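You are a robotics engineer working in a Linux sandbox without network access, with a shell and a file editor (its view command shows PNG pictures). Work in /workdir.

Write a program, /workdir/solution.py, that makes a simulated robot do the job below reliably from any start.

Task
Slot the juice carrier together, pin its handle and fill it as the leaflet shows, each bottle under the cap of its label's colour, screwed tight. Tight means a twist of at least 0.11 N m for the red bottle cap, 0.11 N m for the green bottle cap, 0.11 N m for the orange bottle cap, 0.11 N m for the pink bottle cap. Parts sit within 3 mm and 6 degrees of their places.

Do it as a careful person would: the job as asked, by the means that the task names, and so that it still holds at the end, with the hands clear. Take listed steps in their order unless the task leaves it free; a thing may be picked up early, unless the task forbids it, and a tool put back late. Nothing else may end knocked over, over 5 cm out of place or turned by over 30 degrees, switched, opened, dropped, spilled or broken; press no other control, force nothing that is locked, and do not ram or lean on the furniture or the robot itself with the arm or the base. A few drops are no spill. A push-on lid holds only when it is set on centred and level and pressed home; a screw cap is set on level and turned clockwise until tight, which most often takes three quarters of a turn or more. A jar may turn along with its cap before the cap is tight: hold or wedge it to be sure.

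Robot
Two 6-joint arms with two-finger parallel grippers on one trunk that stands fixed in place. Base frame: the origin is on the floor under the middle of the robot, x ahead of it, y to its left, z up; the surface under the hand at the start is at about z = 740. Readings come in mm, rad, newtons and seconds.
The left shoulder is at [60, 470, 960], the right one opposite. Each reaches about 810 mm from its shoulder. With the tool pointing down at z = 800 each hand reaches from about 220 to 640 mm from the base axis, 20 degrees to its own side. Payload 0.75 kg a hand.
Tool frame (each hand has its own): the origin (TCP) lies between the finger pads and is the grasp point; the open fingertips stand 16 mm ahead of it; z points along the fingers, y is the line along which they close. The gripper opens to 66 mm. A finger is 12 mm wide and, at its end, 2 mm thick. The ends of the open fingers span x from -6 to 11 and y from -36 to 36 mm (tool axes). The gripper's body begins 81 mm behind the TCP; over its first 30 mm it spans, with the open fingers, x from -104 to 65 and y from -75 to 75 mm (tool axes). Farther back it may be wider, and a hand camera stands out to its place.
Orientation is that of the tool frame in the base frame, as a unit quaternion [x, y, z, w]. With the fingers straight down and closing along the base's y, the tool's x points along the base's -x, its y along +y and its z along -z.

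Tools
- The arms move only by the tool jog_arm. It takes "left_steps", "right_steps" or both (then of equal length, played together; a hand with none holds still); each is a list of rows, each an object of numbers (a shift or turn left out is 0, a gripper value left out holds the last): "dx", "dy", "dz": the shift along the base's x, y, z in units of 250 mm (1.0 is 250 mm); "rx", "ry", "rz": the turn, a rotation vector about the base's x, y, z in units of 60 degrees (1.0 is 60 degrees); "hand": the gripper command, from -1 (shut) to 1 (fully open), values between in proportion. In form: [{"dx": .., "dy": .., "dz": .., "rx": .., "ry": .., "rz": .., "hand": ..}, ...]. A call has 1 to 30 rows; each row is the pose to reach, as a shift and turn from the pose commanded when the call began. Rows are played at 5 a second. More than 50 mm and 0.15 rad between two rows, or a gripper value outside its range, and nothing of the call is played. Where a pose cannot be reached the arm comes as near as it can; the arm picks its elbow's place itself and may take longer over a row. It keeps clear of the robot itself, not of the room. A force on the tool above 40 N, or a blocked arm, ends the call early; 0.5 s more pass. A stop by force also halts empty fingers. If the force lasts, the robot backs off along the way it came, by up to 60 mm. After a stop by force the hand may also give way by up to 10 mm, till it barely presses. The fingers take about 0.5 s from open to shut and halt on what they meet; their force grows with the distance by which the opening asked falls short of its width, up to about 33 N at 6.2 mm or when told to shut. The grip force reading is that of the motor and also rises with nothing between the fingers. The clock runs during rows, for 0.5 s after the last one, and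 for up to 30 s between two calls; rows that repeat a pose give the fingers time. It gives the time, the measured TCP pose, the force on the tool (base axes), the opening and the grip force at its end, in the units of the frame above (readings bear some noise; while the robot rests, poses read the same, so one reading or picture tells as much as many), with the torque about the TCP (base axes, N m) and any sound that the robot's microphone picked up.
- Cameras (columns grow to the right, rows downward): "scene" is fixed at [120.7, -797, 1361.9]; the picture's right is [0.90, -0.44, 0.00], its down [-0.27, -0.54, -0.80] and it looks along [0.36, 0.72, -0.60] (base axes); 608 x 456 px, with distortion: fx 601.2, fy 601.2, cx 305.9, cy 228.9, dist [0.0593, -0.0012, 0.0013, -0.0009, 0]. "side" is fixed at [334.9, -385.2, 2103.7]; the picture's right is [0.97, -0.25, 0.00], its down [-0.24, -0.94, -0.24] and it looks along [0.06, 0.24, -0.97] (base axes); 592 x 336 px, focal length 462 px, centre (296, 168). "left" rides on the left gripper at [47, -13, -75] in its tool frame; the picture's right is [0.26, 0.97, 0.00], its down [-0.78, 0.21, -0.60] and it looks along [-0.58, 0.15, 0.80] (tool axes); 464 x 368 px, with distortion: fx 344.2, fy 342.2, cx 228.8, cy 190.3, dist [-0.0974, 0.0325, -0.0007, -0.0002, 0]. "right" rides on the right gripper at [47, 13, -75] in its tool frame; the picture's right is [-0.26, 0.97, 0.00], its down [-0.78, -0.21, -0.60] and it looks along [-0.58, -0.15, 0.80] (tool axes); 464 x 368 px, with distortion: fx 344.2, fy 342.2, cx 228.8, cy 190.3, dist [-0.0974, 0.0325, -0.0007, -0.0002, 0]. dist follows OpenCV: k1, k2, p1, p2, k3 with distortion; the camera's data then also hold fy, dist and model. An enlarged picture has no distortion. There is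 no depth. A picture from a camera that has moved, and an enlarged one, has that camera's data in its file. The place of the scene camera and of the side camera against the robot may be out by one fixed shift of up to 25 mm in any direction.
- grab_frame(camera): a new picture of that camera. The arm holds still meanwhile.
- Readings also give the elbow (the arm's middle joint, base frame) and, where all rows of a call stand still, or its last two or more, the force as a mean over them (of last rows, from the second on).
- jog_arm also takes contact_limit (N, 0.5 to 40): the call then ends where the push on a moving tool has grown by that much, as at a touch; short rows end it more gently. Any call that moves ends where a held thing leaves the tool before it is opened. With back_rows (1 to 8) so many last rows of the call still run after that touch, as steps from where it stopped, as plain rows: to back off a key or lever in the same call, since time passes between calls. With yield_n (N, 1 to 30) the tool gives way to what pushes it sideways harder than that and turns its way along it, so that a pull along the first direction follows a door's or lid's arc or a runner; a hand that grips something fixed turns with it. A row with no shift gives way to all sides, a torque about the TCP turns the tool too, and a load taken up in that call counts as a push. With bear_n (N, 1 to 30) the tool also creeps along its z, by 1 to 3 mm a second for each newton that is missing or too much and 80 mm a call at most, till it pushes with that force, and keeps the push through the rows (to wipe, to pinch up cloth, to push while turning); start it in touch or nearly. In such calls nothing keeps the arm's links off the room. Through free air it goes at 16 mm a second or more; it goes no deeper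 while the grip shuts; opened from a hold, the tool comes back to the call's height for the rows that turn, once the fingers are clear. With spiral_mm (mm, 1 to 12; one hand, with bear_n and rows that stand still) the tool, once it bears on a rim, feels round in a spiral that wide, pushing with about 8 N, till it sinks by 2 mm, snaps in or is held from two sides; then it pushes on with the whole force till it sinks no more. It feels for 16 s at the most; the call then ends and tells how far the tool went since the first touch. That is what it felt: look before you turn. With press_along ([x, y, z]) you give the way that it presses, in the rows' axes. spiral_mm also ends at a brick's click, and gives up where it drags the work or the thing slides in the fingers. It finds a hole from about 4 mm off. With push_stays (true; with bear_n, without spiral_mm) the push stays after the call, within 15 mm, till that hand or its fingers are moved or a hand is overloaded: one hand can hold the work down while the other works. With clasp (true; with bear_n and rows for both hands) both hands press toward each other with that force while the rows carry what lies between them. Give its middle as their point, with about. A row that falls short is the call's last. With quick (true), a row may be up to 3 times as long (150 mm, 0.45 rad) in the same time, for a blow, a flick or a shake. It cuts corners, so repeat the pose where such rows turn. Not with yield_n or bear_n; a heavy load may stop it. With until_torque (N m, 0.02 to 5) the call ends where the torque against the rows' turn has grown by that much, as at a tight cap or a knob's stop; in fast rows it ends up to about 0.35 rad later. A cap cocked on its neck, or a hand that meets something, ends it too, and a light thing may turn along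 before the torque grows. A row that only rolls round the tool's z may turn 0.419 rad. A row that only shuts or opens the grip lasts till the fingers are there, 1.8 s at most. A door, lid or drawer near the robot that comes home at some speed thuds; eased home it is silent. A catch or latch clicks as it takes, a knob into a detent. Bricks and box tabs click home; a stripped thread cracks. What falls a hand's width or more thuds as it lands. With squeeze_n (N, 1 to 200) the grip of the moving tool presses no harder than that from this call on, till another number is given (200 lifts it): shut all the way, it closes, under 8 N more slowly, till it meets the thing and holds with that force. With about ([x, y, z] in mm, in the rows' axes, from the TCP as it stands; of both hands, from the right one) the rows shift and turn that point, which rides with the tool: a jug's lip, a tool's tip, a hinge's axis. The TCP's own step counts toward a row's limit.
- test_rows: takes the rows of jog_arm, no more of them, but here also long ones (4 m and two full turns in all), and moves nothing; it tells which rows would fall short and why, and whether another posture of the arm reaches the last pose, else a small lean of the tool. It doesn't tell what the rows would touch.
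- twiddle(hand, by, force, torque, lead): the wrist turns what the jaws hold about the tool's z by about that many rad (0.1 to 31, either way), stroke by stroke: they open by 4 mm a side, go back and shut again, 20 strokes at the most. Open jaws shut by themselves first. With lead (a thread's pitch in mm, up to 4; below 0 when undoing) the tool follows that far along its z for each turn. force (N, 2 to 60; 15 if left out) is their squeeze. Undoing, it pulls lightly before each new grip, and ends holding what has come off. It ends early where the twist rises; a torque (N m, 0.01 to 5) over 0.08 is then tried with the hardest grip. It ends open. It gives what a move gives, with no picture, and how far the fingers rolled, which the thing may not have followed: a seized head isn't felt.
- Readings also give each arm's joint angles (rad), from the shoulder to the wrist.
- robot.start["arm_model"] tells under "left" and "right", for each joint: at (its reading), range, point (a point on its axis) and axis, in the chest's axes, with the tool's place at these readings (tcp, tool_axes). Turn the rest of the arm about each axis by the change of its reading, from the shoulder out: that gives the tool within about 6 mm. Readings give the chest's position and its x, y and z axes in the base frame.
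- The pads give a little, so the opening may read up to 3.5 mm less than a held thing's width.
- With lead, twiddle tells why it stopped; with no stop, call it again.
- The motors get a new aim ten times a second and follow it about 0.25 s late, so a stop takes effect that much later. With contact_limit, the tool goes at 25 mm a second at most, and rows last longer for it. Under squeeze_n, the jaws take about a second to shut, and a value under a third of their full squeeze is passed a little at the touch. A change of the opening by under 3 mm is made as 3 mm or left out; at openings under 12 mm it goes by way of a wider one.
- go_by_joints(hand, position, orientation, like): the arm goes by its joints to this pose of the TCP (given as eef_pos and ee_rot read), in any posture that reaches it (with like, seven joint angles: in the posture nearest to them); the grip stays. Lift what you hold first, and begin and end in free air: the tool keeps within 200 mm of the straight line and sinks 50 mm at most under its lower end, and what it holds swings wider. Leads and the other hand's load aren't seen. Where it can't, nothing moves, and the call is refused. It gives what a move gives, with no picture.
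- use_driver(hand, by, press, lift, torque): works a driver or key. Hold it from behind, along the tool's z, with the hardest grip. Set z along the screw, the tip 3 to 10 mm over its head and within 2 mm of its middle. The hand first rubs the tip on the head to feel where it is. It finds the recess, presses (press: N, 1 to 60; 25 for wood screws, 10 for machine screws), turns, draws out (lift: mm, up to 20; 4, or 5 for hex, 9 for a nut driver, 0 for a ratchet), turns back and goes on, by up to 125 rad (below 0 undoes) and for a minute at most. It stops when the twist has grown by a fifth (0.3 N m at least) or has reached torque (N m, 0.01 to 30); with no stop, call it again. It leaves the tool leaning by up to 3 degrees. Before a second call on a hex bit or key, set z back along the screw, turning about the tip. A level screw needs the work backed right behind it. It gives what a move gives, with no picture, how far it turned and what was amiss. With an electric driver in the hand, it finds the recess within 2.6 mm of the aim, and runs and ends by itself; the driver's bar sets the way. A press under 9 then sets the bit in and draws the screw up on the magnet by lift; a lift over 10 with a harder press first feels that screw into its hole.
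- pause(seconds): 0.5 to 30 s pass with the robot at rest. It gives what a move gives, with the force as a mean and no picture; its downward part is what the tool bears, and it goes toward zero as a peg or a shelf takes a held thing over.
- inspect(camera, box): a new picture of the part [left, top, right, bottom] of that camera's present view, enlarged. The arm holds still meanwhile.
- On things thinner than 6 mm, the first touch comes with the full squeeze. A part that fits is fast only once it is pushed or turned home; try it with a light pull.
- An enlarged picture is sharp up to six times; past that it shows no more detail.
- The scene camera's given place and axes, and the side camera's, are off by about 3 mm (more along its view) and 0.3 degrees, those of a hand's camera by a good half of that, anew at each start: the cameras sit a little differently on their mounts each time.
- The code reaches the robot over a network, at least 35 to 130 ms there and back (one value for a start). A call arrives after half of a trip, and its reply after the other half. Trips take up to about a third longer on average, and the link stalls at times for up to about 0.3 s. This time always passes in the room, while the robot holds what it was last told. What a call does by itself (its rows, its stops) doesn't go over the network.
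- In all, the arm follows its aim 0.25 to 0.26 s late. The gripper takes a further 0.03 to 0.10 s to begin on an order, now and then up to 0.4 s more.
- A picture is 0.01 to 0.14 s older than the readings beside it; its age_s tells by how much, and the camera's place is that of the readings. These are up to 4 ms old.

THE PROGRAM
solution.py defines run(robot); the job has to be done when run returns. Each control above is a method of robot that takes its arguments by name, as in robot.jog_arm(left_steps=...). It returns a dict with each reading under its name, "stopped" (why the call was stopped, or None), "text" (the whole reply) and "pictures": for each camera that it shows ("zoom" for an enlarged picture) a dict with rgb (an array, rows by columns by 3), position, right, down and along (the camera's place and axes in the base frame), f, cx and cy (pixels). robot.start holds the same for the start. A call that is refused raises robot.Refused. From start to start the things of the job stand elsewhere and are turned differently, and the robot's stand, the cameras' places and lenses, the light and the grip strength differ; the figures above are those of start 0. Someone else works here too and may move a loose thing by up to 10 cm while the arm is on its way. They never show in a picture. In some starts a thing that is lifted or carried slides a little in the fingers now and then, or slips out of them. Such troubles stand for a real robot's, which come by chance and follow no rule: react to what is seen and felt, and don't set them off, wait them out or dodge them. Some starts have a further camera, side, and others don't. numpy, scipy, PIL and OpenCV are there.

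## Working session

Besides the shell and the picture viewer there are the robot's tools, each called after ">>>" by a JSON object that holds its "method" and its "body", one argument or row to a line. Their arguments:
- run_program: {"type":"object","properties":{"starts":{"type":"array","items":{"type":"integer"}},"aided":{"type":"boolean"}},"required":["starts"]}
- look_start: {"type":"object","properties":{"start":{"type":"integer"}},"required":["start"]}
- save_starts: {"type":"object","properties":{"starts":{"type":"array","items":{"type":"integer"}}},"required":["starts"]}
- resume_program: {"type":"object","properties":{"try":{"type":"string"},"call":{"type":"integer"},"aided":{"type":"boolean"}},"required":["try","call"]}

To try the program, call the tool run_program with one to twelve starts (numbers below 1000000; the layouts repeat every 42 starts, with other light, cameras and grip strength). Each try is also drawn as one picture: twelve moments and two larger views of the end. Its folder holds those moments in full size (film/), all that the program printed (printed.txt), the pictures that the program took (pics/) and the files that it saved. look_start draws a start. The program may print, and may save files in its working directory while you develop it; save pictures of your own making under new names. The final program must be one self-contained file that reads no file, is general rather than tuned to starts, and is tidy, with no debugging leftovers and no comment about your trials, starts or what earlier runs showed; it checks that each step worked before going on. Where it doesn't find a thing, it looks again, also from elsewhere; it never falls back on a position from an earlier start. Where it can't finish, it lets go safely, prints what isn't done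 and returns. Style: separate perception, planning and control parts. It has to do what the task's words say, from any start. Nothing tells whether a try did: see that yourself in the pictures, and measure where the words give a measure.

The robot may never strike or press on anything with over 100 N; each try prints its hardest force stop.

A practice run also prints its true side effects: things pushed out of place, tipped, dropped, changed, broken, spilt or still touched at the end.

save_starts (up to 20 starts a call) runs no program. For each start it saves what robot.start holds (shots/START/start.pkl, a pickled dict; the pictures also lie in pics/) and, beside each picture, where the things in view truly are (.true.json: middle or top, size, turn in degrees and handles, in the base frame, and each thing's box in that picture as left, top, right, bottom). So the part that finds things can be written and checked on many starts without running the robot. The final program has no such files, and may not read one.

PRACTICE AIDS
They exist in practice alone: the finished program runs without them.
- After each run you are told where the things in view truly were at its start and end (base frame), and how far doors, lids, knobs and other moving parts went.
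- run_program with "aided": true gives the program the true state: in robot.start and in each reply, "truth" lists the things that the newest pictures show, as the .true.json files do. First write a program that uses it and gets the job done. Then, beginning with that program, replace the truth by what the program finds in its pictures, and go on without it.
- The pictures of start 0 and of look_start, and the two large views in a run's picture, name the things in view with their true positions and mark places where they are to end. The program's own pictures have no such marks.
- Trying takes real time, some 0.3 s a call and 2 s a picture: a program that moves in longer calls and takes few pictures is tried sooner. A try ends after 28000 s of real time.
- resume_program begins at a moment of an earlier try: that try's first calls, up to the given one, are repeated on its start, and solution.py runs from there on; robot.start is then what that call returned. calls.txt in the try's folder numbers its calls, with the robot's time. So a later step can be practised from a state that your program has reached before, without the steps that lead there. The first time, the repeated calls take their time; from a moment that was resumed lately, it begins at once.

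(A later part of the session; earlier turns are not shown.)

```bash
cd /workdir; ls; wc -l src/*.py; for s in 55 64 66 67; do echo "=== $s"; grep -E "^== step|TROUBLE|AUDIT|CHECK|!c|FAILED|jam" runs/042_start$s/log.txt | cut -c1-220 | tail -45; done
```

```text
build.py
cal12.pkl
dbg.py
e1.py
ed.py
exp
lay.py
lay2.py
ld.py
mont.py
old
out.sh
pics
runs
shots
show.py
solution.py
src
start0
t1.py
t10.py
t11.py
t12.py
t13.py
t14.py
t15.py
t16.py
t17.py
t18.py
t19.py
t2.py
t20.py
t21.py
t22.py
t23.py
t24.py
t25.py
t26.py
t27.py
t28.py
t29.py
t3.py
t30.py
t31.py
t4.py
t5.py
t6.py
t7.py
t8.py
t9.py
v
x_nudge.py
   211 src/a_geometry.py
   313 src/b_models.py
   326 src/c_vision.py
   287 src/d_find.py
   748 src/e_plan.py
   251 src/f_control.py
   546 src/g_skills.py
   496 src/h_job.py
   102 src/z_dev.py
  3280 total
=== 55
== step 0 finding the things call 0 t 0 real 0 peak MB 97 now 97 cpu 0
== step 1 bringing the floor within reach call 57 t 85.9 real 100 peak MB 292 now 270 cpu 19
== step 2 slotting in board 1 (cross) call 58 t 85.9 real 170 peak MB 322 now 310 cpu 45
== step 3 slotting in board 2 (cross) call 93 t 170.1 real 215 peak MB 322 now 310 cpu 46
== step 4 slotting in board 3 (cross) call 137 t 225.7 real 263 peak MB 322 now 310 cpu 48
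== step 5 slotting in board 4 (side) call 175 t 274.9 real 306 peak MB 322 now 310 cpu 50
== step 6 slotting in board 5 (side) call 220 t 329.7 real 357 peak MB 322 now 310 cpu 51
== step 7 slotting in board 6 (handle) call 279 t 404.0 real 426 peak MB 322 now 310 cpu 53
== step 8 bringing the hole for pin 1 within reach call 326 t 457.2 real 479 peak MB 322 now 310 cpu 55
== step 9 pushing pin 1 home call 327 t 457.2 real 504 peak MB 368 now 301 cpu 78
== step 10 bringing the hole for pin 2 within reach call 408 t 591.3 real 613 peak MB 368 now 301 cpu 82
== step 11 pushing pin 2 home call 409 t 591.3 real 634 peak MB 368 now 311 cpu 98
AUDIT cross boa [-1.  -0.1  1. ] y0 t1 | cross boa [-1.  0.  1.] y0 t1 | cross boa [-1.  -0.8  1. ] y0 t1 | side boar [-0.8 -0.   1. ] y0 t0 | side boar [-0.2  0.   1. ] y0 t0 | handle bo [-1.  0.  1.] y0 t0 | locking p 
== step 12 bringing the cells within reach call 508 t 754.9 real 779 peak MB 368 now 311 cpu 102
== step 13 standing the orange bottle in its cell call 564 t 855.0 real 904 peak MB 368 now 310 cpu 126
== step 14 standing the pink bottle in its cell call 608 t 921.7 real 970 peak MB 368 now 310 cpu 128
== step 15 standing the red bottle in its cell call 655 t 984.7 real 1033 peak MB 368 now 310 cpu 129
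== step 16 standing the green bottle in its cell call 702 t 1051.1 real 1098 peak MB 368 now 310 cpu 132
== step 17 screwing the orange cap on call 778 t 1157.3 real 1199 peak MB 368 now 310 cpu 135
TROUBLE 0 Trouble('the orange cap does not screw down') 922 (carry_out) (fit_cap)
TROUBLE 1 Trouble('the orange cap does not screw down') 1005 (carry_out) (fit_cap)
TROUBLE 2 Trouble('the fingers missed the cap') 1025 (run_down) (grip_cap)
TROUBLE 3 Trouble('the fingers missed the cap') 1040 (run_down) (grip_cap)
TROUBLE 4 Trouble('the fingers missed the cap') 1059 (run_down) (grip_cap)
=== 64
== step 0 finding the things call 0 t 0 real 0 peak MB 97 now 97 cpu 0
== step 1 bringing the floor within reach call 57 t 76.8 real 77 peak MB 298 now 271 cpu 17
== step 2 slotting in board 1 (cross) call 120 t 213.0 real 250 peak MB 340 now 272 cpu 50
== step 3 slotting in board 2 (cross) call 156 t 258.0 real 288 peak MB 340 now 272 cpu 51
== step 4 slotting in board 3 (cross) call 192 t 308.1 real 328 peak MB 340 now 272 cpu 53
== step 5 slotting in board 4 (side) call 237 t 364.5 real 377 peak MB 340 now 272 cpu 54
== step 6 slotting in board 5 (side) call 283 t 417.5 real 427 peak MB 340 now 272 cpu 56
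== step 7 slotting in board 6 (handle) call 330 t 471.1 real 478 peak MB 340 now 272 cpu 58
== step 8 bringing the hole for pin 1 within reach call 376 t 522.3 real 534 peak MB 340 now 272 cpu 60
== step 9 pushing pin 1 home call 377 t 522.3 real 563 peak MB 369 now 324 cpu 81
== step 10 bringing the hole for pin 2 within reach call 459 t 676.3 real 689 peak MB 369 now 324 cpu 85
== step 11 pushing pin 2 home call 460 t 676.3 real 705 peak MB 369 now 326 cpu 98
AUDIT cross boa [-0.5 -0.6  1. ] y0 t1 | cross boa [0. 0. 1.] y0 t1 | cross boa [-0.5  0.7  1. ] y0 t1 | side boar [-0.4 -0.3  1. ] y0 t0 | side boar [-0.7 -0.5  1. ] y0 t0 | handle bo [0. 0. 1.] y0 t0 | locking p [-0.3 
== step 12 bringing the cells within reach call 576 t 851.2 real 880 peak MB 369 now 326 cpu 104
== step 13 standing the orange bottle in its cell call 598 t 891.8 real 933 peak MB 369 now 325 cpu 118
== step 14 standing the pink bottle in its cell call 643 t 945.2 real 984 peak MB 369 now 325 cpu 120
== step 15 standing the red bottle in its cell call 688 t 995.6 real 1040 peak MB 369 now 325 cpu 121
== step 16 standing the green bottle in its cell call 735 t 1056.2 real 1093 peak MB 369 now 325 cpu 123
== step 17 screwing the orange cap on call 780 t 1116.8 real 1158 peak MB 369 now 325 cpu 125
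== step 18 tightening the orange cap call 907 t 1302.7 real 1394 peak MB 369 now 325 cpu 127
== step 19 screwing the pink cap on call 963 t 1385.3 real 1486 peak MB 369 now 325 cpu 129
== step 20 tightening the pink cap call 1092 t 1574.0 real 1726 peak MB 369 now 325 cpu 132
== step 21 screwing the red cap on call 1147 t 1662.0 real 1837 peak MB 369 now 325 cpu 133
== step 22 tightening the red cap call 1268 t 1848.5 real 2038 peak MB 369 now 325 cpu 137
   !c1309 jog_arm stopped in row 7 (left hand): the force on the tool passed its limit at 40 N (the readings are from after the stop); the commanded pose is now the measured one ['stopped in row 7 (left hand): the force 
   !c1320 jog_arm stopped in row 7 (left hand): the force on the tool passed its limit at 40 N (the readings are from after the stop); the commanded pose is now the measured one ['stopped in row 7 (left hand): the force 
== step 23 screwing the green cap on call 1383 t 2006.9 real 2238 peak MB 369 now 325 cpu 140
== step 24 tightening the green cap call 1505 t 2192.2 real 2460 peak MB 369 now 325 cpu 143
   !c1542 jog_arm stopped in row 7 (right hand): the force on the tool passed its limit at 44 N (the readings are from after the stop); the commanded pose is now the measured one ['stopped in row 7 (right hand): the forc
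   !c1553 jog_arm stopped in row 7 (right hand): the force on the tool passed its limit at 40 N (the readings are from after the stop); the commanded pose is now the measured one ['stopped in row 7 (right hand): the forc
== step 25 centring the orange bottle call 1586 t 2304.7 real 2607 peak MB 369 now 325 cpu 146
== step 26 centring the pink bottle call 1608 t 2339.8 real 2633 peak MB 369 now 325 cpu 147
== step 27 centring the red bottle call 1629 t 2365.2 real 2658 peak MB 369 now 325 cpu 148
== step 28 centring the green bottle call 1658 t 2406.4 real 2694 peak MB 369 now 325 cpu 149
AUDIT cross boa [1.4 0.7 1. ] y0 t2 | cross boa [0.8 0.6 1. ] y0 t2 | cross boa [ 0.8 -0.3  1. ] y0 t2 | side boar [ 0.5 -0.2  1. ] y0 t1 | side boar [0.9 0.  1. ] y0 t0 | handle bo [0.8 0.6 1. ] y0 t0 | locking p [ 0.4 
== step 29 setting the pins right call 1710 t 2468.8 real 2776 peak MB 369 now 325 cpu 151
TROUBLE 0 Trouble('the fingers met something on their way in') 1830 (squeeze) (close_in)
TROUBLE 1 OutOfReach('the pin cannot be reached') 1837 (seat_pin) (reach)
== step 30 checking the bottles call 2034 t 2950.6 real 3186 peak MB 369 now 325 cpu 171
CHECK orange [1.6 3.8]
CHECK pink [2.4 2.2]
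CHECK red [-0.2  2.2]
CHECK green [1.7 2.4]
== step 31 taking the hands away call 2154 t 3112.1 real 3327 peak MB 369 now 325 cpu 178
AUDIT cross boa [-0.8 -0.6  1. ] y0 t0 | cross boa [-0.8 -0.6  1. ] y0 t0 | cross boa [-0.6  0.8  1. ] y0 t0 | side boar [-1.4  0.2  1. ] y0 t0 | side boar [-1.4  0.2  1. ] y0 t0 | handle bo [-1.4  0.2  1. ] y0 t0 | lock
=== 66
== step 0 finding the things call 0 t 0 real 0 peak MB 100 now 100 cpu 0
== step 1 bringing the floor within reach call 60 t 91.8 real 103 peak MB 303 now 276 cpu 19
== step 2 slotting in board 1 (cross) call 149 t 253.2 real 282 peak MB 379 now 276 cpu 41
== step 3 slotting in board 2 (cross) call 188 t 296.7 real 324 peak MB 379 now 276 cpu 42
== step 4 slotting in board 3 (cross) call 226 t 349.8 real 366 peak MB 379 now 276 cpu 44
== step 5 slotting in board 4 (side) call 261 t 392.0 real 405 peak MB 379 now 276 cpu 45
jam
== step 6 slotting in board 5 (side) call 324 t 462.8 real 472 peak MB 379 now 276 cpu 48
jam
== step 7 slotting in board 6 (handle) call 388 t 534.8 real 550 peak MB 379 now 276 cpu 51
== step 8 bringing the hole for pin 1 within reach call 442 t 592.6 real 617 peak MB 379 now 276 cpu 53
== step 9 pushing pin 1 home call 444 t 592.6 real 636 peak MB 381 now 313 cpu 67
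TROUBLE 0 OutOfReach('the pin cannot be reached') 483 (seat_pin) (reach)
TROUBLE 1 Trouble('the fingers met something on their way in') 528 (squeeze) (close_in)
TROUBLE 2 Trouble('the fingers met something on their way in') 547 (squeeze) (close_in)
TROUBLE 3 Trouble('the fingers met something on their way in') 567 (squeeze) (close_in)
TROUBLE 4 Trouble('the fingers met something on their way in') 586 (squeeze) (close_in)
=== 67
== step 0 finding the things call 0 t 0 real 0 peak MB 99 now 100 cpu 0
== step 1 bringing the floor within reach call 60 t 97.2 real 118 peak MB 303 now 277 cpu 21
== step 2 slotting in board 1 (cross) call 62 t 97.2 real 169 peak MB 337 now 262 cpu 38
== step 3 slotting in board 2 (cross) call 111 t 187.0 real 224 peak MB 337 now 262 cpu 40
   !c128 jog_arm stopped in row 5 (left hand): the held thing left the tool; the commanded pose is now the measured one ['stopped in row 5 (left hand): the held thing left the tool; the commanded pose is now the measured
TROUBLE 0 Missing('the cross is not where it should be') 128 (follow) (send)
== step 4 slotting in board 3 (cross) call 177 t 269.1 real 292 peak MB 337 now 262 cpu 43
== step 5 slotting in board 4 (side) call 217 t 315.1 real 334 peak MB 337 now 262 cpu 45
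== step 6 slotting in board 5 (side) call 265 t 365.9 real 385 peak MB 337 now 262 cpu 47
== step 7 slotting in board 6 (handle) call 316 t 435.2 real 443 peak MB 337 now 262 cpu 50
jam
== step 8 bringing the hole for pin 1 within reach call 379 t 496.0 real 510 peak MB 337 now 262 cpu 53
== step 9 pushing pin 1 home call 381 t 496.0 real 539 peak MB 410 now 303 cpu 74
== step 10 bringing the hole for pin 2 within reach call 457 t 621.4 real 650 peak MB 410 now 303 cpu 78
== step 11 pushing pin 2 home call 459 t 621.4 real 665 peak MB 421 now 309 cpu 91
AUDIT cross boa [-1.   0.1  1. ] y0 t1 | cross boa [-1. -0.  1.] y0 t1 | cross boa [-1.  -0.1  1. ] y0 t1 | side boar [-1.1 -0.   1. ] y0 t0 | side boar [-0.9 -0.   1. ] y0 t0 | handle bo [-1. -0.  1.] y0 t0 | locking p 
== step 12 bringing the cells within reach call 536 t 736.7 real 770 peak MB 421 now 309 cpu 94
== step 13 standing the orange bottle in its cell call 564 t 789.5 real 847 peak MB 421 now 310 cpu 116
== step 14 standing the pink bottle in its cell call 606 t 844.3 real 906 peak MB 421 now 310 cpu 118
   !c623 jog_arm stopped in row 4 (right hand): the held thing left the tool; the commanded pose is now the measured one ['stopped in row 4 (right hand): the held thing left the tool; the commanded pose is now the measur
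TROUBLE 0 Missing('the pink bottle is not where it should be') 623 (follow) (send)
== step 15 standing the red bottle in its cell call 666 t 932.2 real 973 peak MB 421 now 310 cpu 122
== step 16 standing the green bottle in its cell call 712 t 988.2 real 1034 peak MB 421 now 310 cpu 124
== step 17 screwing the orange cap on call 765 t 1050.5 real 1094 peak MB 421 now 310 cpu 127
== step 18 tightening the orange cap call 919 t 1280.1 real 1364 peak MB 421 now 310 cpu 131
== step 19 screwing the pink cap on call 979 t 1362.5 real 1460 peak MB 421 now 310 cpu 133
TROUBLE 0 Trouble('the pink bottle does not stand in its cell') 983 (fit_cap) (fit_bottle)
TROUBLE 1 Trouble('the pink bottle does not stand in its cell') 991 (fit_cap) (fit_bottle)
TROUBLE 2 Missing('the pink cap is not where it should be') 1084 (view_cap) (seating)
TROUBLE 3 Trouble('the pink cap is nowhere to be seen') 1163 (transfer) (relocate)
TROUBLE 4 Trouble('the pink cap is nowhere to be seen') 1210 (refresh) (relocate)
```

```bash
cd /workdir; cat src/h_job.py
```

```text
from g_skills import *
# ======================================================================== the job

SURVEY = {'left': [(470, 330, .1, .25, 430), (590, 120, .45, .35, 450), (420, 20, .75, .2, 430), (270, 150, .9, 0, 400)],
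          'right': [(400, 430, 0, .2, 430), (610, 320, .2, .35, 450), (560, 100, .5, .3, 450), (390, 60, .8, .15, 430),
                    (270, 220, .8, 0, 400)]}
STOCK = [(kind, colour) for kind in ROUND for colour in CELLS] + [('pin', None)] * 2
ATTEMPTS = 5


class Job(Worker):
    """The steps of the leaflet, each one checked."""

    def __init__(self, robot):
        super().__init__(robot)
        self.tours = 0

    def steps(self):
        """What is to be done, in order: (description, method, arguments)."""
        steps = [('finding the things', self.survey), ('bringing the floor within reach', self.prepare)]
        for k, (kind, place) in enumerate(BOARD_PLACES):
            steps.append((f'slotting in board {k + 1} ({kind})', self.fit_board, kind, place))
        for k, place in enumerate(PIN_PLACES):
            steps.append((f'bringing the hole for pin {k + 1} within reach', self.prepare))
            steps.append((f'pushing pin {k + 1} home', self.fit_pin, place))
        steps.append(('bringing the cells within reach', self.prepare))
        steps += [(f'standing the {colour} bottle in its cell', self.fit_bottle, colour) for colour in CELLS]
        for colour in CELLS:
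            steps += [(f'screwing the {colour} cap on', self.fit_cap, colour),
                      (f'tightening the {colour} cap', self.tighten_cap, colour)]
        steps += [(f'centring the {colour} bottle', self.centre_bottle, colour) for colour in CELLS]
        steps += [('setting the pins right', self.check_pins), ('checking the bottles', self.check_bottles)]
        return steps + [('taking the hands away', self.retire)]

    def carry_out(self, step, *arguments):
        """Does a step, setting things right and beginning anew as long as it goes wrong."""
        trouble = None
        for attempt in range(ATTEMPTS):
            try:
                if trouble:
                    self.recover(trouble, attempt)
                return step(*arguments)
            except Trouble as error:
                note('TROUBLE', attempt, repr(error), DEV['n'], traceback.extract_tb(error.__traceback__)[-2][2:3], traceback.extract_tb(error.__traceback__)[-1][2:3])  #dbg
                trouble = error
        raise trouble

    def recover(self, trouble, attempt):
        held = self.busy and self.busy.held
        self.get_clear(keep=held and held.kind in BOARDS and attempt % 3)
        if self.scene:
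            self.relocate(self.scene.carrier)
            if isinstance(trouble, Missing) and trouble.thing is not self.scene.carrier:
                self.reclaim(trouble.thing)
            if isinstance(trouble, OutOfReach):
                self.get_clear()
                self.prepare(leave=True)

    def give_up(self):
        """Sets down what is in the hand and takes the hands away, as far as that can be done."""
        for _ in range(3):
            try:
                return self.get_clear()
            except Trouble as trouble:
                print(f'Could not get clear: {trouble}.')

    # -------------------------------------------------------------------- getting to know the scene

    def sight_floor(self, views):
        """Adds what some views show of the bare floor to the calibration; gives how many of them agree."""
        count = len(self.calibration.sightings)
        for view in views:
            fit = fit_floor(self.eyes.place(view), flat(*self.calibration.place))
            note('calib', view.camera, fit and fit.match)  #dbg
            if fit:
                self.calibration.add(view, fit)
        misses = self.calibration.solve()[count:]
        note('misses', misses, self.calibration.place)  #dbg
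        return np.sum(misses < 3)

    def calibrate(self, arm):
        """Looks at the floor from many sides, and reads those pictures again once the arm's errors are known."""
        views = []
        for view in self.tour(arm, plan_calibration(arm.chain, np.r_[self.calibration.place[:2], TABLE + DECK], 8)):
            self.sight_floor([view])
            views.append(view)
        for _ in range(4):
            self.calibration.forget(arm.side)
            agreeing = self.sight_floor(views)
            if agreeing == len(views):
                break
        if agreeing < 5:
            raise Trouble(f'the {arm.side} hand could not be calibrated')
        return views

    def tour(self, arm, postures):
        """Pictures from the hand's camera at each of the postures, the nearest one first."""
        postures = [q for q in postures if np.isfinite(q).all()]
        while postures:
            self.go(arm, postures.pop(np.argmin([np.abs(q - arm.q).max() for q in postures])))
            yield self.eyes.snap(arm.side)

    def survey_postures(self, arm):
        """Postures that between them show all of the table, from other sides each time."""
        s, swerve = SIDES[arm.side], (0, .4, -.4, .2, -.2)[self.tours // 2 % 5]
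        self.tours += 1
        return [arm.chain.solve(arm.chain.looking_at(np.array([x, -s * y, TABLE + 10]), (azimuth + swerve) * s,
                                                     tilt + abs(swerve) / 4, distance))
                for x, y, azimuth, tilt, distance in SURVEY[arm.side]]

    def survey(self):
        """Calibrates arms and cameras on the carrier's floor and finds all things."""
        self.calibration.reset()
        eyes = [view.given[:3, 3] for view in self.eyes.wide.values()]
        for arm in self.arms.values():
            arm.rest = plan_rest(arm.chain, eyes)
            arm.jump(arm.rest)
        views = self.eyes.overview()
        for arm in self.arms.values():
            views += self.tour(arm, self.survey_postures(arm))
        floor = find_floor(views)
        if floor is None:
            raise Trouble('the floor of the carrier is not to be seen')
        self.calibration.place = np.r_[floor[:2, 3], yaw_of(floor)]
        closer = self.calibrate(self.arms['right']) + self.calibrate(self.arms['left'])
        self.retire()
        self.sight_floor(self.eyes.close_ups(apply(flat(*self.calibration.place), SHAPES['floor'].corners), margin=35))
        views = [self.eyes.place(view) for view in views if self.calibration.count(view.camera)]
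        closer = [self.eyes.place(view) for view in closer]
        try:
            self.scene = self.take_stock(views, closer)
        except Trouble:
            for arm in self.arms.values():
                views += self.tour(arm, self.survey_postures(arm))
            self.scene = self.take_stock(views, closer)
        self.eyes.wide = {camera: view for camera, view in self.eyes.wide.items() if self.calibration.count(camera)}

    def take_stock(self, views, closer):
        things = [Thing('floor', flat(*self.calibration.place))]
        rack = find_rack(views + closer, solids(things))
        if not rack:
            raise Trouble('the rack of boards is not to be seen')
        things += rack
        things += filter(None, [find_leaflet(views, solids(things))])
        views = views + closer
        for kind, colour in STOCK:
            thing, sure = find_loose(views, kind, colour, solids(things))
            note('found', thing, sure, thing and thing.T[:2, 3])  #dbg
            if sure < .3:
                raise Trouble(f'a {kind} is not to be seen')
            things.append(thing)
        label = label_side(views, things[0].T, solids(things))
        note('label', label)  #dbg
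        if label < 0:
            things[0].T = things[0].T @ spin(Z * np.pi)
        front, left = find_table(views, things)
        things += find_strangers(views, things) + [Thing('stand', flat(0, 0))]
        dump(self, 'stock', views[:2], [Fit(t.shape, t.T, spread(0, 0)) for t in things], [])  #dbg
        return Scene(things, front, left)

    def searches(self, point):
        """More and more pictures of the table round a point, and at last of all of it, each with its area."""
        self.retire()
        point, others = np.r_[point[:2], TABLE + 10], self.obstacles(self.arms['right'])
        area, points = around(shift(point), 130), point + np.vstack([ring(r, 0) for r in (50, 110)])
        yield self.eyes.overview() + self.eyes.close_ups(points, margin=30), area
        sights = []
        for arm in sorted(self.arms.values(), key=lambda arm: np.linalg.norm(arm.chain.shoulder - point)) * 2:
            T = plan_view(arm.chain, point, points, 110, others, sights)
            if T is not None:
                self.go(arm, arm.chain.solve(T))
                sights.append(unit(point - (T @ arm.chain.mount)[:3, 3]))
                yield [self.eyes.snap(arm.side)], area
        for arm in self.arms.values():
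            yield list(self.tour(arm, self.survey_postures(arm))), WORK_AREA

    def relocate(self, thing):
        """Looks for a thing that is not where it was; what was wrongly taken for it before is a stranger."""
        if thing.lost_at is not None:
            self.scene.things.append(Thing('stranger', flat(*thing.T[:2, 3])))
            thing.T, thing.lost_at = thing.lost_at, None
        others, views = self.scene.screens([thing] + self.scene.cargo * (thing is self.scene.carrier)), []
        for more, area in self.searches(thing.T[:3, 3]):
            views += more
            if thing.loose:
                found, sure = find_loose(views, thing.kind, thing.colour, others, self.scene.on_table(area))
                T = found.T if sure > .42 else None
            else:
                fit = locate(views, thing, others, (4.5, 16, 120) if thing is self.scene.carrier else (4.5, 16))
                T, sure = resting(thing, fit.T) if fit.match > MATCH[thing.kind] else None, fit.match
            dump(self, f'relocate {thing}', more[:3], [] if T is None else [Fit(thing.shape, T, spread(0, 0))], [thing.T], sure=sure)  #dbg
            if T is not None:
                thing.lost_at = thing.T if thing.loose and gap(T, thing.T) > 150 else None
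                self.scene.move(thing, T)
                return
        raise Trouble(f'the {thing} is nowhere to be seen')

    def reclaim(self, thing):
        """Looks on the table for a thing that has gone missing; failing that it may be where it was bound for."""
        self.scene.unload(thing)
        thing.T = thing.home
        try:
            self.relocate(thing)
        except Trouble:
            if thing.bound_for is None:
                raise
            thing.T = self.scene.carrier.T @ thing.bound_for
            self.scene.load(thing)

    def refresh(self):
        """Makes sure by the fixed cameras that the loose things still stand where they stood."""
        views = self.eyes.overview()
        for thing in self.scene.loose([arm.held for arm in self.arms.values()]):
            others = self.scene.screens([thing])
            clear = [view for view in views if view.sees(thing.points(), others).mean() > .85]
            if clear and colour_at(clear, thing, thing.T, others) < .15:
                note('moved?', thing, [v.camera for v in clear])  #dbg
                self.relocate(thing)

    # -------------------------------------------------------------------- moving things

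    def park(self, thing, takers=tuple(SIDES), keep_out=None, sweeps=(), grip=None, depth=0):
        """Sets a loose thing aside, where one of the takers can fetch it."""
        def berth():
            found = plan_parking(self.scene, self.chains, thing, takers, keep_out, sweeps, grip)
            if not found:
                raise OutOfReach(f'there is no room to set the {thing} down')
            return found

        keep_out = keep_out or Thing('carrier', self.scene.carrier.T).hulls()
        self.let_go(self.transfer(thing, berth, None, keep_out, depth + 1))

    def make_way(self, sweeps, but, keep_out=None, depth=0):
        """Sets aside one loose thing that is in the hand's way; tells whether there was any."""
        blockers = in_the_way(sweeps, self.scene.loose(but))
        if blockers:
            keep_out = keep_out or Thing('carrier', self.scene.carrier.T).hulls()
            self.park(blockers[0], keep_out=keep_out, sweeps=sweeps, depth=depth)
        return bool(blockers)

    def transfer(self, thing, berth_of, host, keep_out=None, depth=0):
        """Brings a thing to its berth, clearing the way or changing hands if need be; gives the arm that holds it."""
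        arm = self.busy_with(thing)
        if arm:
            berth = berth_of()
            plan = plan_transfer(self.scene, {arm.side: arm.chain}, thing, berth, inv(arm.in_hand))
            if plan:
                self.put(plan, berth, host)
                return arm
            self.put_back(arm)
        for _ in range(7):
            berth = berth_of()
            plan = plan_transfer(self.scene, self.chains, thing, berth)
            note('plan', thing, plan and (plan.side, plan.cost, lean_of(plan.grip @ DOWN) / DEG, plan.opening, plan.short, in_the_way(plan.sweeps, self.scene.loose([thing]))))  #dbg
            if plan is None:
                takers = takers_of(self.scene, self.chains, thing, berth)
                if not (takers and thing.loose) or depth:
                    raise OutOfReach(f'the place for the {thing} is out of reach')
                self.park(thing, takers, grip=PIN_GRIP if thing.kind == 'pin' else None)
            elif depth > 1 or not self.make_way(plan.sweeps, [thing], keep_out, depth):
                thing.home, thing.bound_for = thing.T, host and inv(self.scene.carrier.T) @ plan.goal @ plan.turn
                if self.take(thing, plan):
                    self.put(plan, berth, host)
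                    return self.arms[plan.side]
                self.relocate(thing)
        raise Trouble(f'no way was found to move the {thing}')

    def reach(self, paths, widths, costs, but):
        """Chooses among ways to work at the carrier and clears the chosen one; gives the arm and the choice."""
        for _ in range(5):
            plan = plan_reach(self.scene, self.chains, paths, widths, costs, but)
            note('reach', plan and plan[:3])  #dbg
            if plan is None:
                break
            if not self.make_way(plan.sweeps, but):
                return self.arms[plan.side], plan.choice
        raise OutOfReach(f'the {but[0]} cannot be reached')

    def clear_site(self, site, keep_out=()):
        """Sets aside, as far as there is room, the things that the carrier would shut in at a site."""
        for thing in trapped(self.scene, self.chains, site):
            note('trapped', thing)  #dbg
            try:
                self.park(thing, keep_out=Thing('carrier', site).hulls() + list(keep_out))
            except OutOfReach:
                continue

    def move_carrier(self, site, jobs, margin):
        """Slides the carrier to a site, near enough for some jobs; tells whether there was a way."""
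        scene, cleared, near = self.scene, False, (8, 5)
        for _ in range(10):
            here = scene.carrier.T
            within = all(np.isfinite(job_cost(scene, self.chains, here[None], job)) for job in jobs)
            if alike(site, here, *near) and within:
                self.clear_site(here)
                return True
            plan = None if alike(site, here, 2, 1) else plan_drag(scene, self.chains, site, margin)
            note('drag plan', plan and (plan.side, plan.cost, len(plan.sites), plan.blockers))  #dbg
            if plan is None:
                break
            swept = [hull.moved(T) for T in plan.sites[::3] for hull in footprint(12)]
            if plan.blockers:
                self.park(plan.blockers[0], keep_out=swept + Thing('carrier', site).hulls(), sweeps=plan.sweeps)
            elif not cleared:
                self.clear_site(site, swept)
                cleared = True
            elif not self.drag(plan):
                self.relocate(scene.carrier)
            elif alike(site, plan.sites[-1], 2, 1):
                near = (20, 8)
        return False

    # -------------------------------------------------------------------- the steps of the leaflet

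    def prepare(self, leave=False):
        """Brings the carrier to where the coming steps are within reach, if that is worth it or must be."""
        self.refresh()
        now, *later = jobs_ahead(self.scene, self.chains)
        margin = 45 if self.scene.all('handle') else 25
        for jobs in [now, now[:4]][:1 + (len(now) > 4)]:
            for site in rank_sites(self.scene, self.chains, jobs, later, margin, leave):
                note('site', len(jobs), site[:2, 3], yaw_of(site) / DEG, 'from', self.scene.carrier.T[:2, 3], yaw_of(self.scene.carrier.T) / DEG)  #dbg
                try:
                    if self.move_carrier(site, jobs, margin):
                        return
                except OutOfReach:
                    continue
        raise Trouble('the carrier cannot be brought within reach')

    def bring(self, part, host, place):
        """Takes a part to its place against a host, unless it is in the carrier already."""
        if part not in self.scene.cargo:
            if not self.busy_with(part):
                self.refresh()
            arm = self.transfer(part, lambda: berth_for(part.kind, host.T, place), host)
            self.scene.load(part)
            self.let_go(arm)

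    def misfit(self, part, place):
        """Looks at a part in the carrier; gives its twist from its place."""
        if not self.busy:
            self.watch(part)
        at = self.seating(self.busy, part)[1]
        off = min((untwist(inv(place @ turn) @ at) for turn in likenesses(part.kind)), key=lambda x: abs(x[5]))
        note('MISFIT', part, off)  #dbg
        return off

    def watch(self, thing):
        """Brings a hand's camera to where it sees a thing."""
        points = thing.points()
        for arm in sorted(self.arms.values(), key=lambda arm: np.linalg.norm(arm.chain.shoulder - points[0])):
            T = plan_view(arm.chain, points.mean(0), points, 50, self.scene.solids([thing]))
            if T is not None:
                return self.go(arm, arm.chain.solve(T))
        raise Trouble(f'there is no view of the {thing}')

    def fit_board(self, kind, place):
        board = self.scene.first(kind)
        self.bring(board, self.scene.carrier, place)
        for _ in range(4):
            off = self.misfit(board, place)
            if np.linalg.norm(off[:3]) < 2.2 and np.linalg.norm(off[3:]) < 3.5 * DEG:
                return self.scene.build_in(board, place)
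            paths, costs = tap_paths(board)
            arm, choice = self.reach(paths, (0, 0, 0), costs, [board])
            self.tap(arm, paths[choice])
        raise Trouble(f'the {kind} board does not sit in its place')

    def fit_pin(self, place):
        scene = self.scene
        berth = berth_for('pin', scene.carrier.T, place)

        def cost(pin):
            plan = pin.loose and plan_transfer(scene, self.chains, pin, berth)
            return plan.cost if plan else np.inf if pin.loose else -1

        pin = min(scene.pins_left(), key=cost)
        self.bring(pin, scene.carrier, place)
        self.seat_pin(pin, place)
        scene.pinned.append(pin)

    def seat_pin(self, pin, place):
        """Works a pin that is in its hole till it is home and square; tells whether it was so already."""
        above = 3.7
        for attempt in range(6):
            off = self.misfit(pin, place)
            slack = attempt / 5
            if off[0] < -3.5:
                paths, widths, costs = squeeze_paths(place)
                arm, choice = self.reach(self.scene.carrier.T @ paths, widths, costs, [pin])
                above = self.squeeze(arm, pin, place, choice, above)
            elif off[0] < -2 - .7 * slack or abs(off[3]) > (4 + 1.5 * slack) * DEG:
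                paths, widths, costs = square_paths(place)
                arm, choice = self.reach(self.scene.carrier.T @ paths, widths, costs, [pin])
                self.roll(arm, pin, place, paths[choice])
            else:
                return attempt == 0
        raise Trouble('the pin does not sit in its place')

    def check_pins(self):
        """Sets the pins right, which the work on the bottles shakes round, till each has stayed so."""
        for turn in range(6):
            pin = self.scene.pinned[turn % 2]
            self.watch(pin)
            if self.seat_pin(pin, PIN_PLACES[turn % 2]) and turn:
                return
        raise Trouble('the pins do not stay square')

    def fit_bottle(self, colour):
        bottle = self.scene.first('bottle', colour)
        self.bring(bottle, self.scene.carrier, CELLS[colour])
        off = self.misfit(bottle, CELLS[colour])
        if np.abs(off[:2]).max() > 6 or abs(off[2]) > 3:
            raise Trouble(f'the {bottle} does not stand in its cell')
        bottle.T = self.scene.carrier.T @ CELLS[colour] @ shift(*off[:2], 0)

    def view_cap(self, colour, down=False):
        """Looks at a cap, which may be known to be screwed down, from where it can be turned.

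        Gives the arm and the plan for that, and the poses of the cell and of the cap as this arm sees them.
        """
        bottle, cap = self.scene.first('bottle', colour), self.scene.first('cap', colour)
        if down:
            cap.T = bottle.T @ shift(0, 0, CAP_DOWN)
        plan = plan_strokes(self.scene, self.chains, bottle, cap)
        if plan is None:
            raise OutOfReach(f'the {cap} cannot be turned')
        arm = self.arms[plan.side]
        above = flat(*cap.T[:2, 3], plan.start - plan.sweep / 2, cap.T[2, 3]) @ plan.rim @ shift(0, 0, -APPROACH)
        self.hover(arm, above, RIM_OPENING + 3)
        carrier, at = self.seating(arm, cap, down)
        if np.abs(at - CELLS[colour])[:2, 3].max() > 9:
            raise Missing(cap)
        bottle.T[:2, 3] = cap.T[:2, 3]
        DEV['colour'] = colour  #dbg
        note('cap at', at[:3, 3] - CELLS[colour][:3, 3] - Z * CAP_DOWN, lean_of(at) / DEG, 'strokes', plan.side, plan.cost, lean_of(plan.rim @ DOWN) / DEG, plan.sweep / DEG)  #dbg
        spy_cap(self, arm, 'view')  #dbg
        return arm, plan, carrier @ CELLS[colour], carrier @ at

    def fit_cap(self, colour):
        bottle, cap = self.scene.first('bottle', colour), self.scene.first('cap', colour)
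        if cap.loose:
            self.watch(bottle)
            self.fit_bottle(colour)
        self.bring(cap, bottle, shift(0, 0, CAP_SET))
        arm, plan, cell, seen = self.view_cap(colour)
        self.run_down(arm, plan, seen[:3, 3], RUN_DOWN)
        arm, plan, cell, seen = self.view_cap(colour)
        if (inv(cell) @ seen)[2, 3] > CAP_DOWN + 2.3 or lean_of(seen) > 8 * DEG:
            raise Trouble(f'the {cap} does not screw down')

    def tighten_cap(self, colour):
        """Stands the bottle in the outer corner of its cell, which keeps it from tipping, and wrings its cap."""
        bottle, cap = self.scene.first('bottle', colour), self.scene.first('cap', colour)
        arm, plan, cell, seen = self.view_cap(colour, down=True)
        outward = self.scene.carrier.T[:3, :3] @ (np.sign(CELLS[colour][:3, 3]) * [1, 1, 0])
        corner = cell[:3, 3] + 3.5 * outward
        self.nudge(arm, plan, seen[:3, 3], corner)
        cap.T[:2, 3] = bottle.T[:2, 3] = corner[:2]
        self.tighten(arm, plan, bottle, cap, unit(outward))

    def centre_bottle(self, colour):
        for attempt, tolerance in enumerate((1.2, 1.4, 1.7, 2.0, 2.0, 2.2)):
            arm, plan, cell, seen = self.view_cap(colour, down=True)
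            if np.linalg.norm((seen - cell)[:2, 3]) < tolerance:
                return
            if attempt < 5:
                self.nudge(arm, plan, seen[:3, 3], cell[:3, 3])
                self.scene.first('bottle', colour).T[:2, 3] = cell[:2, 3]
        raise Trouble(f'the {colour} bottle does not stand in the middle of its cell')

    def check_bottles(self):
        """Centres again the bottles that the work on the pins has shaken out of place."""
        for colour, cell in CELLS.items():
            cap = self.scene.first('cap', colour)
            self.watch(cap)
            off = (self.seating(self.busy, cap, upright=True)[1] - cell)[:2, 3]
            note('CHECK', colour, off)  #dbg
            if np.linalg.norm(off) > 2.2:
                self.centre_bottle(colour)


def run(robot):
    job = Job(robot)
    steps, undone = job.steps(), []
    for k, (description, step, *arguments) in enumerate(steps):
        try:
            job.carry_out(step, *arguments)
        except Trouble as trouble:
            print(f'Gave up {description}: {trouble}.')
            job.give_up()
            if step not in (job.tighten_cap, job.centre_bottle, job.check_pins, job.check_bottles):
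                undone += [description for description, *_ in steps[k:]]
                break
            undone.append(description)
    print(f'Not done: {", ".join(undone)}.' if undone else 'The carrier is built, pinned, filled and capped.')
```

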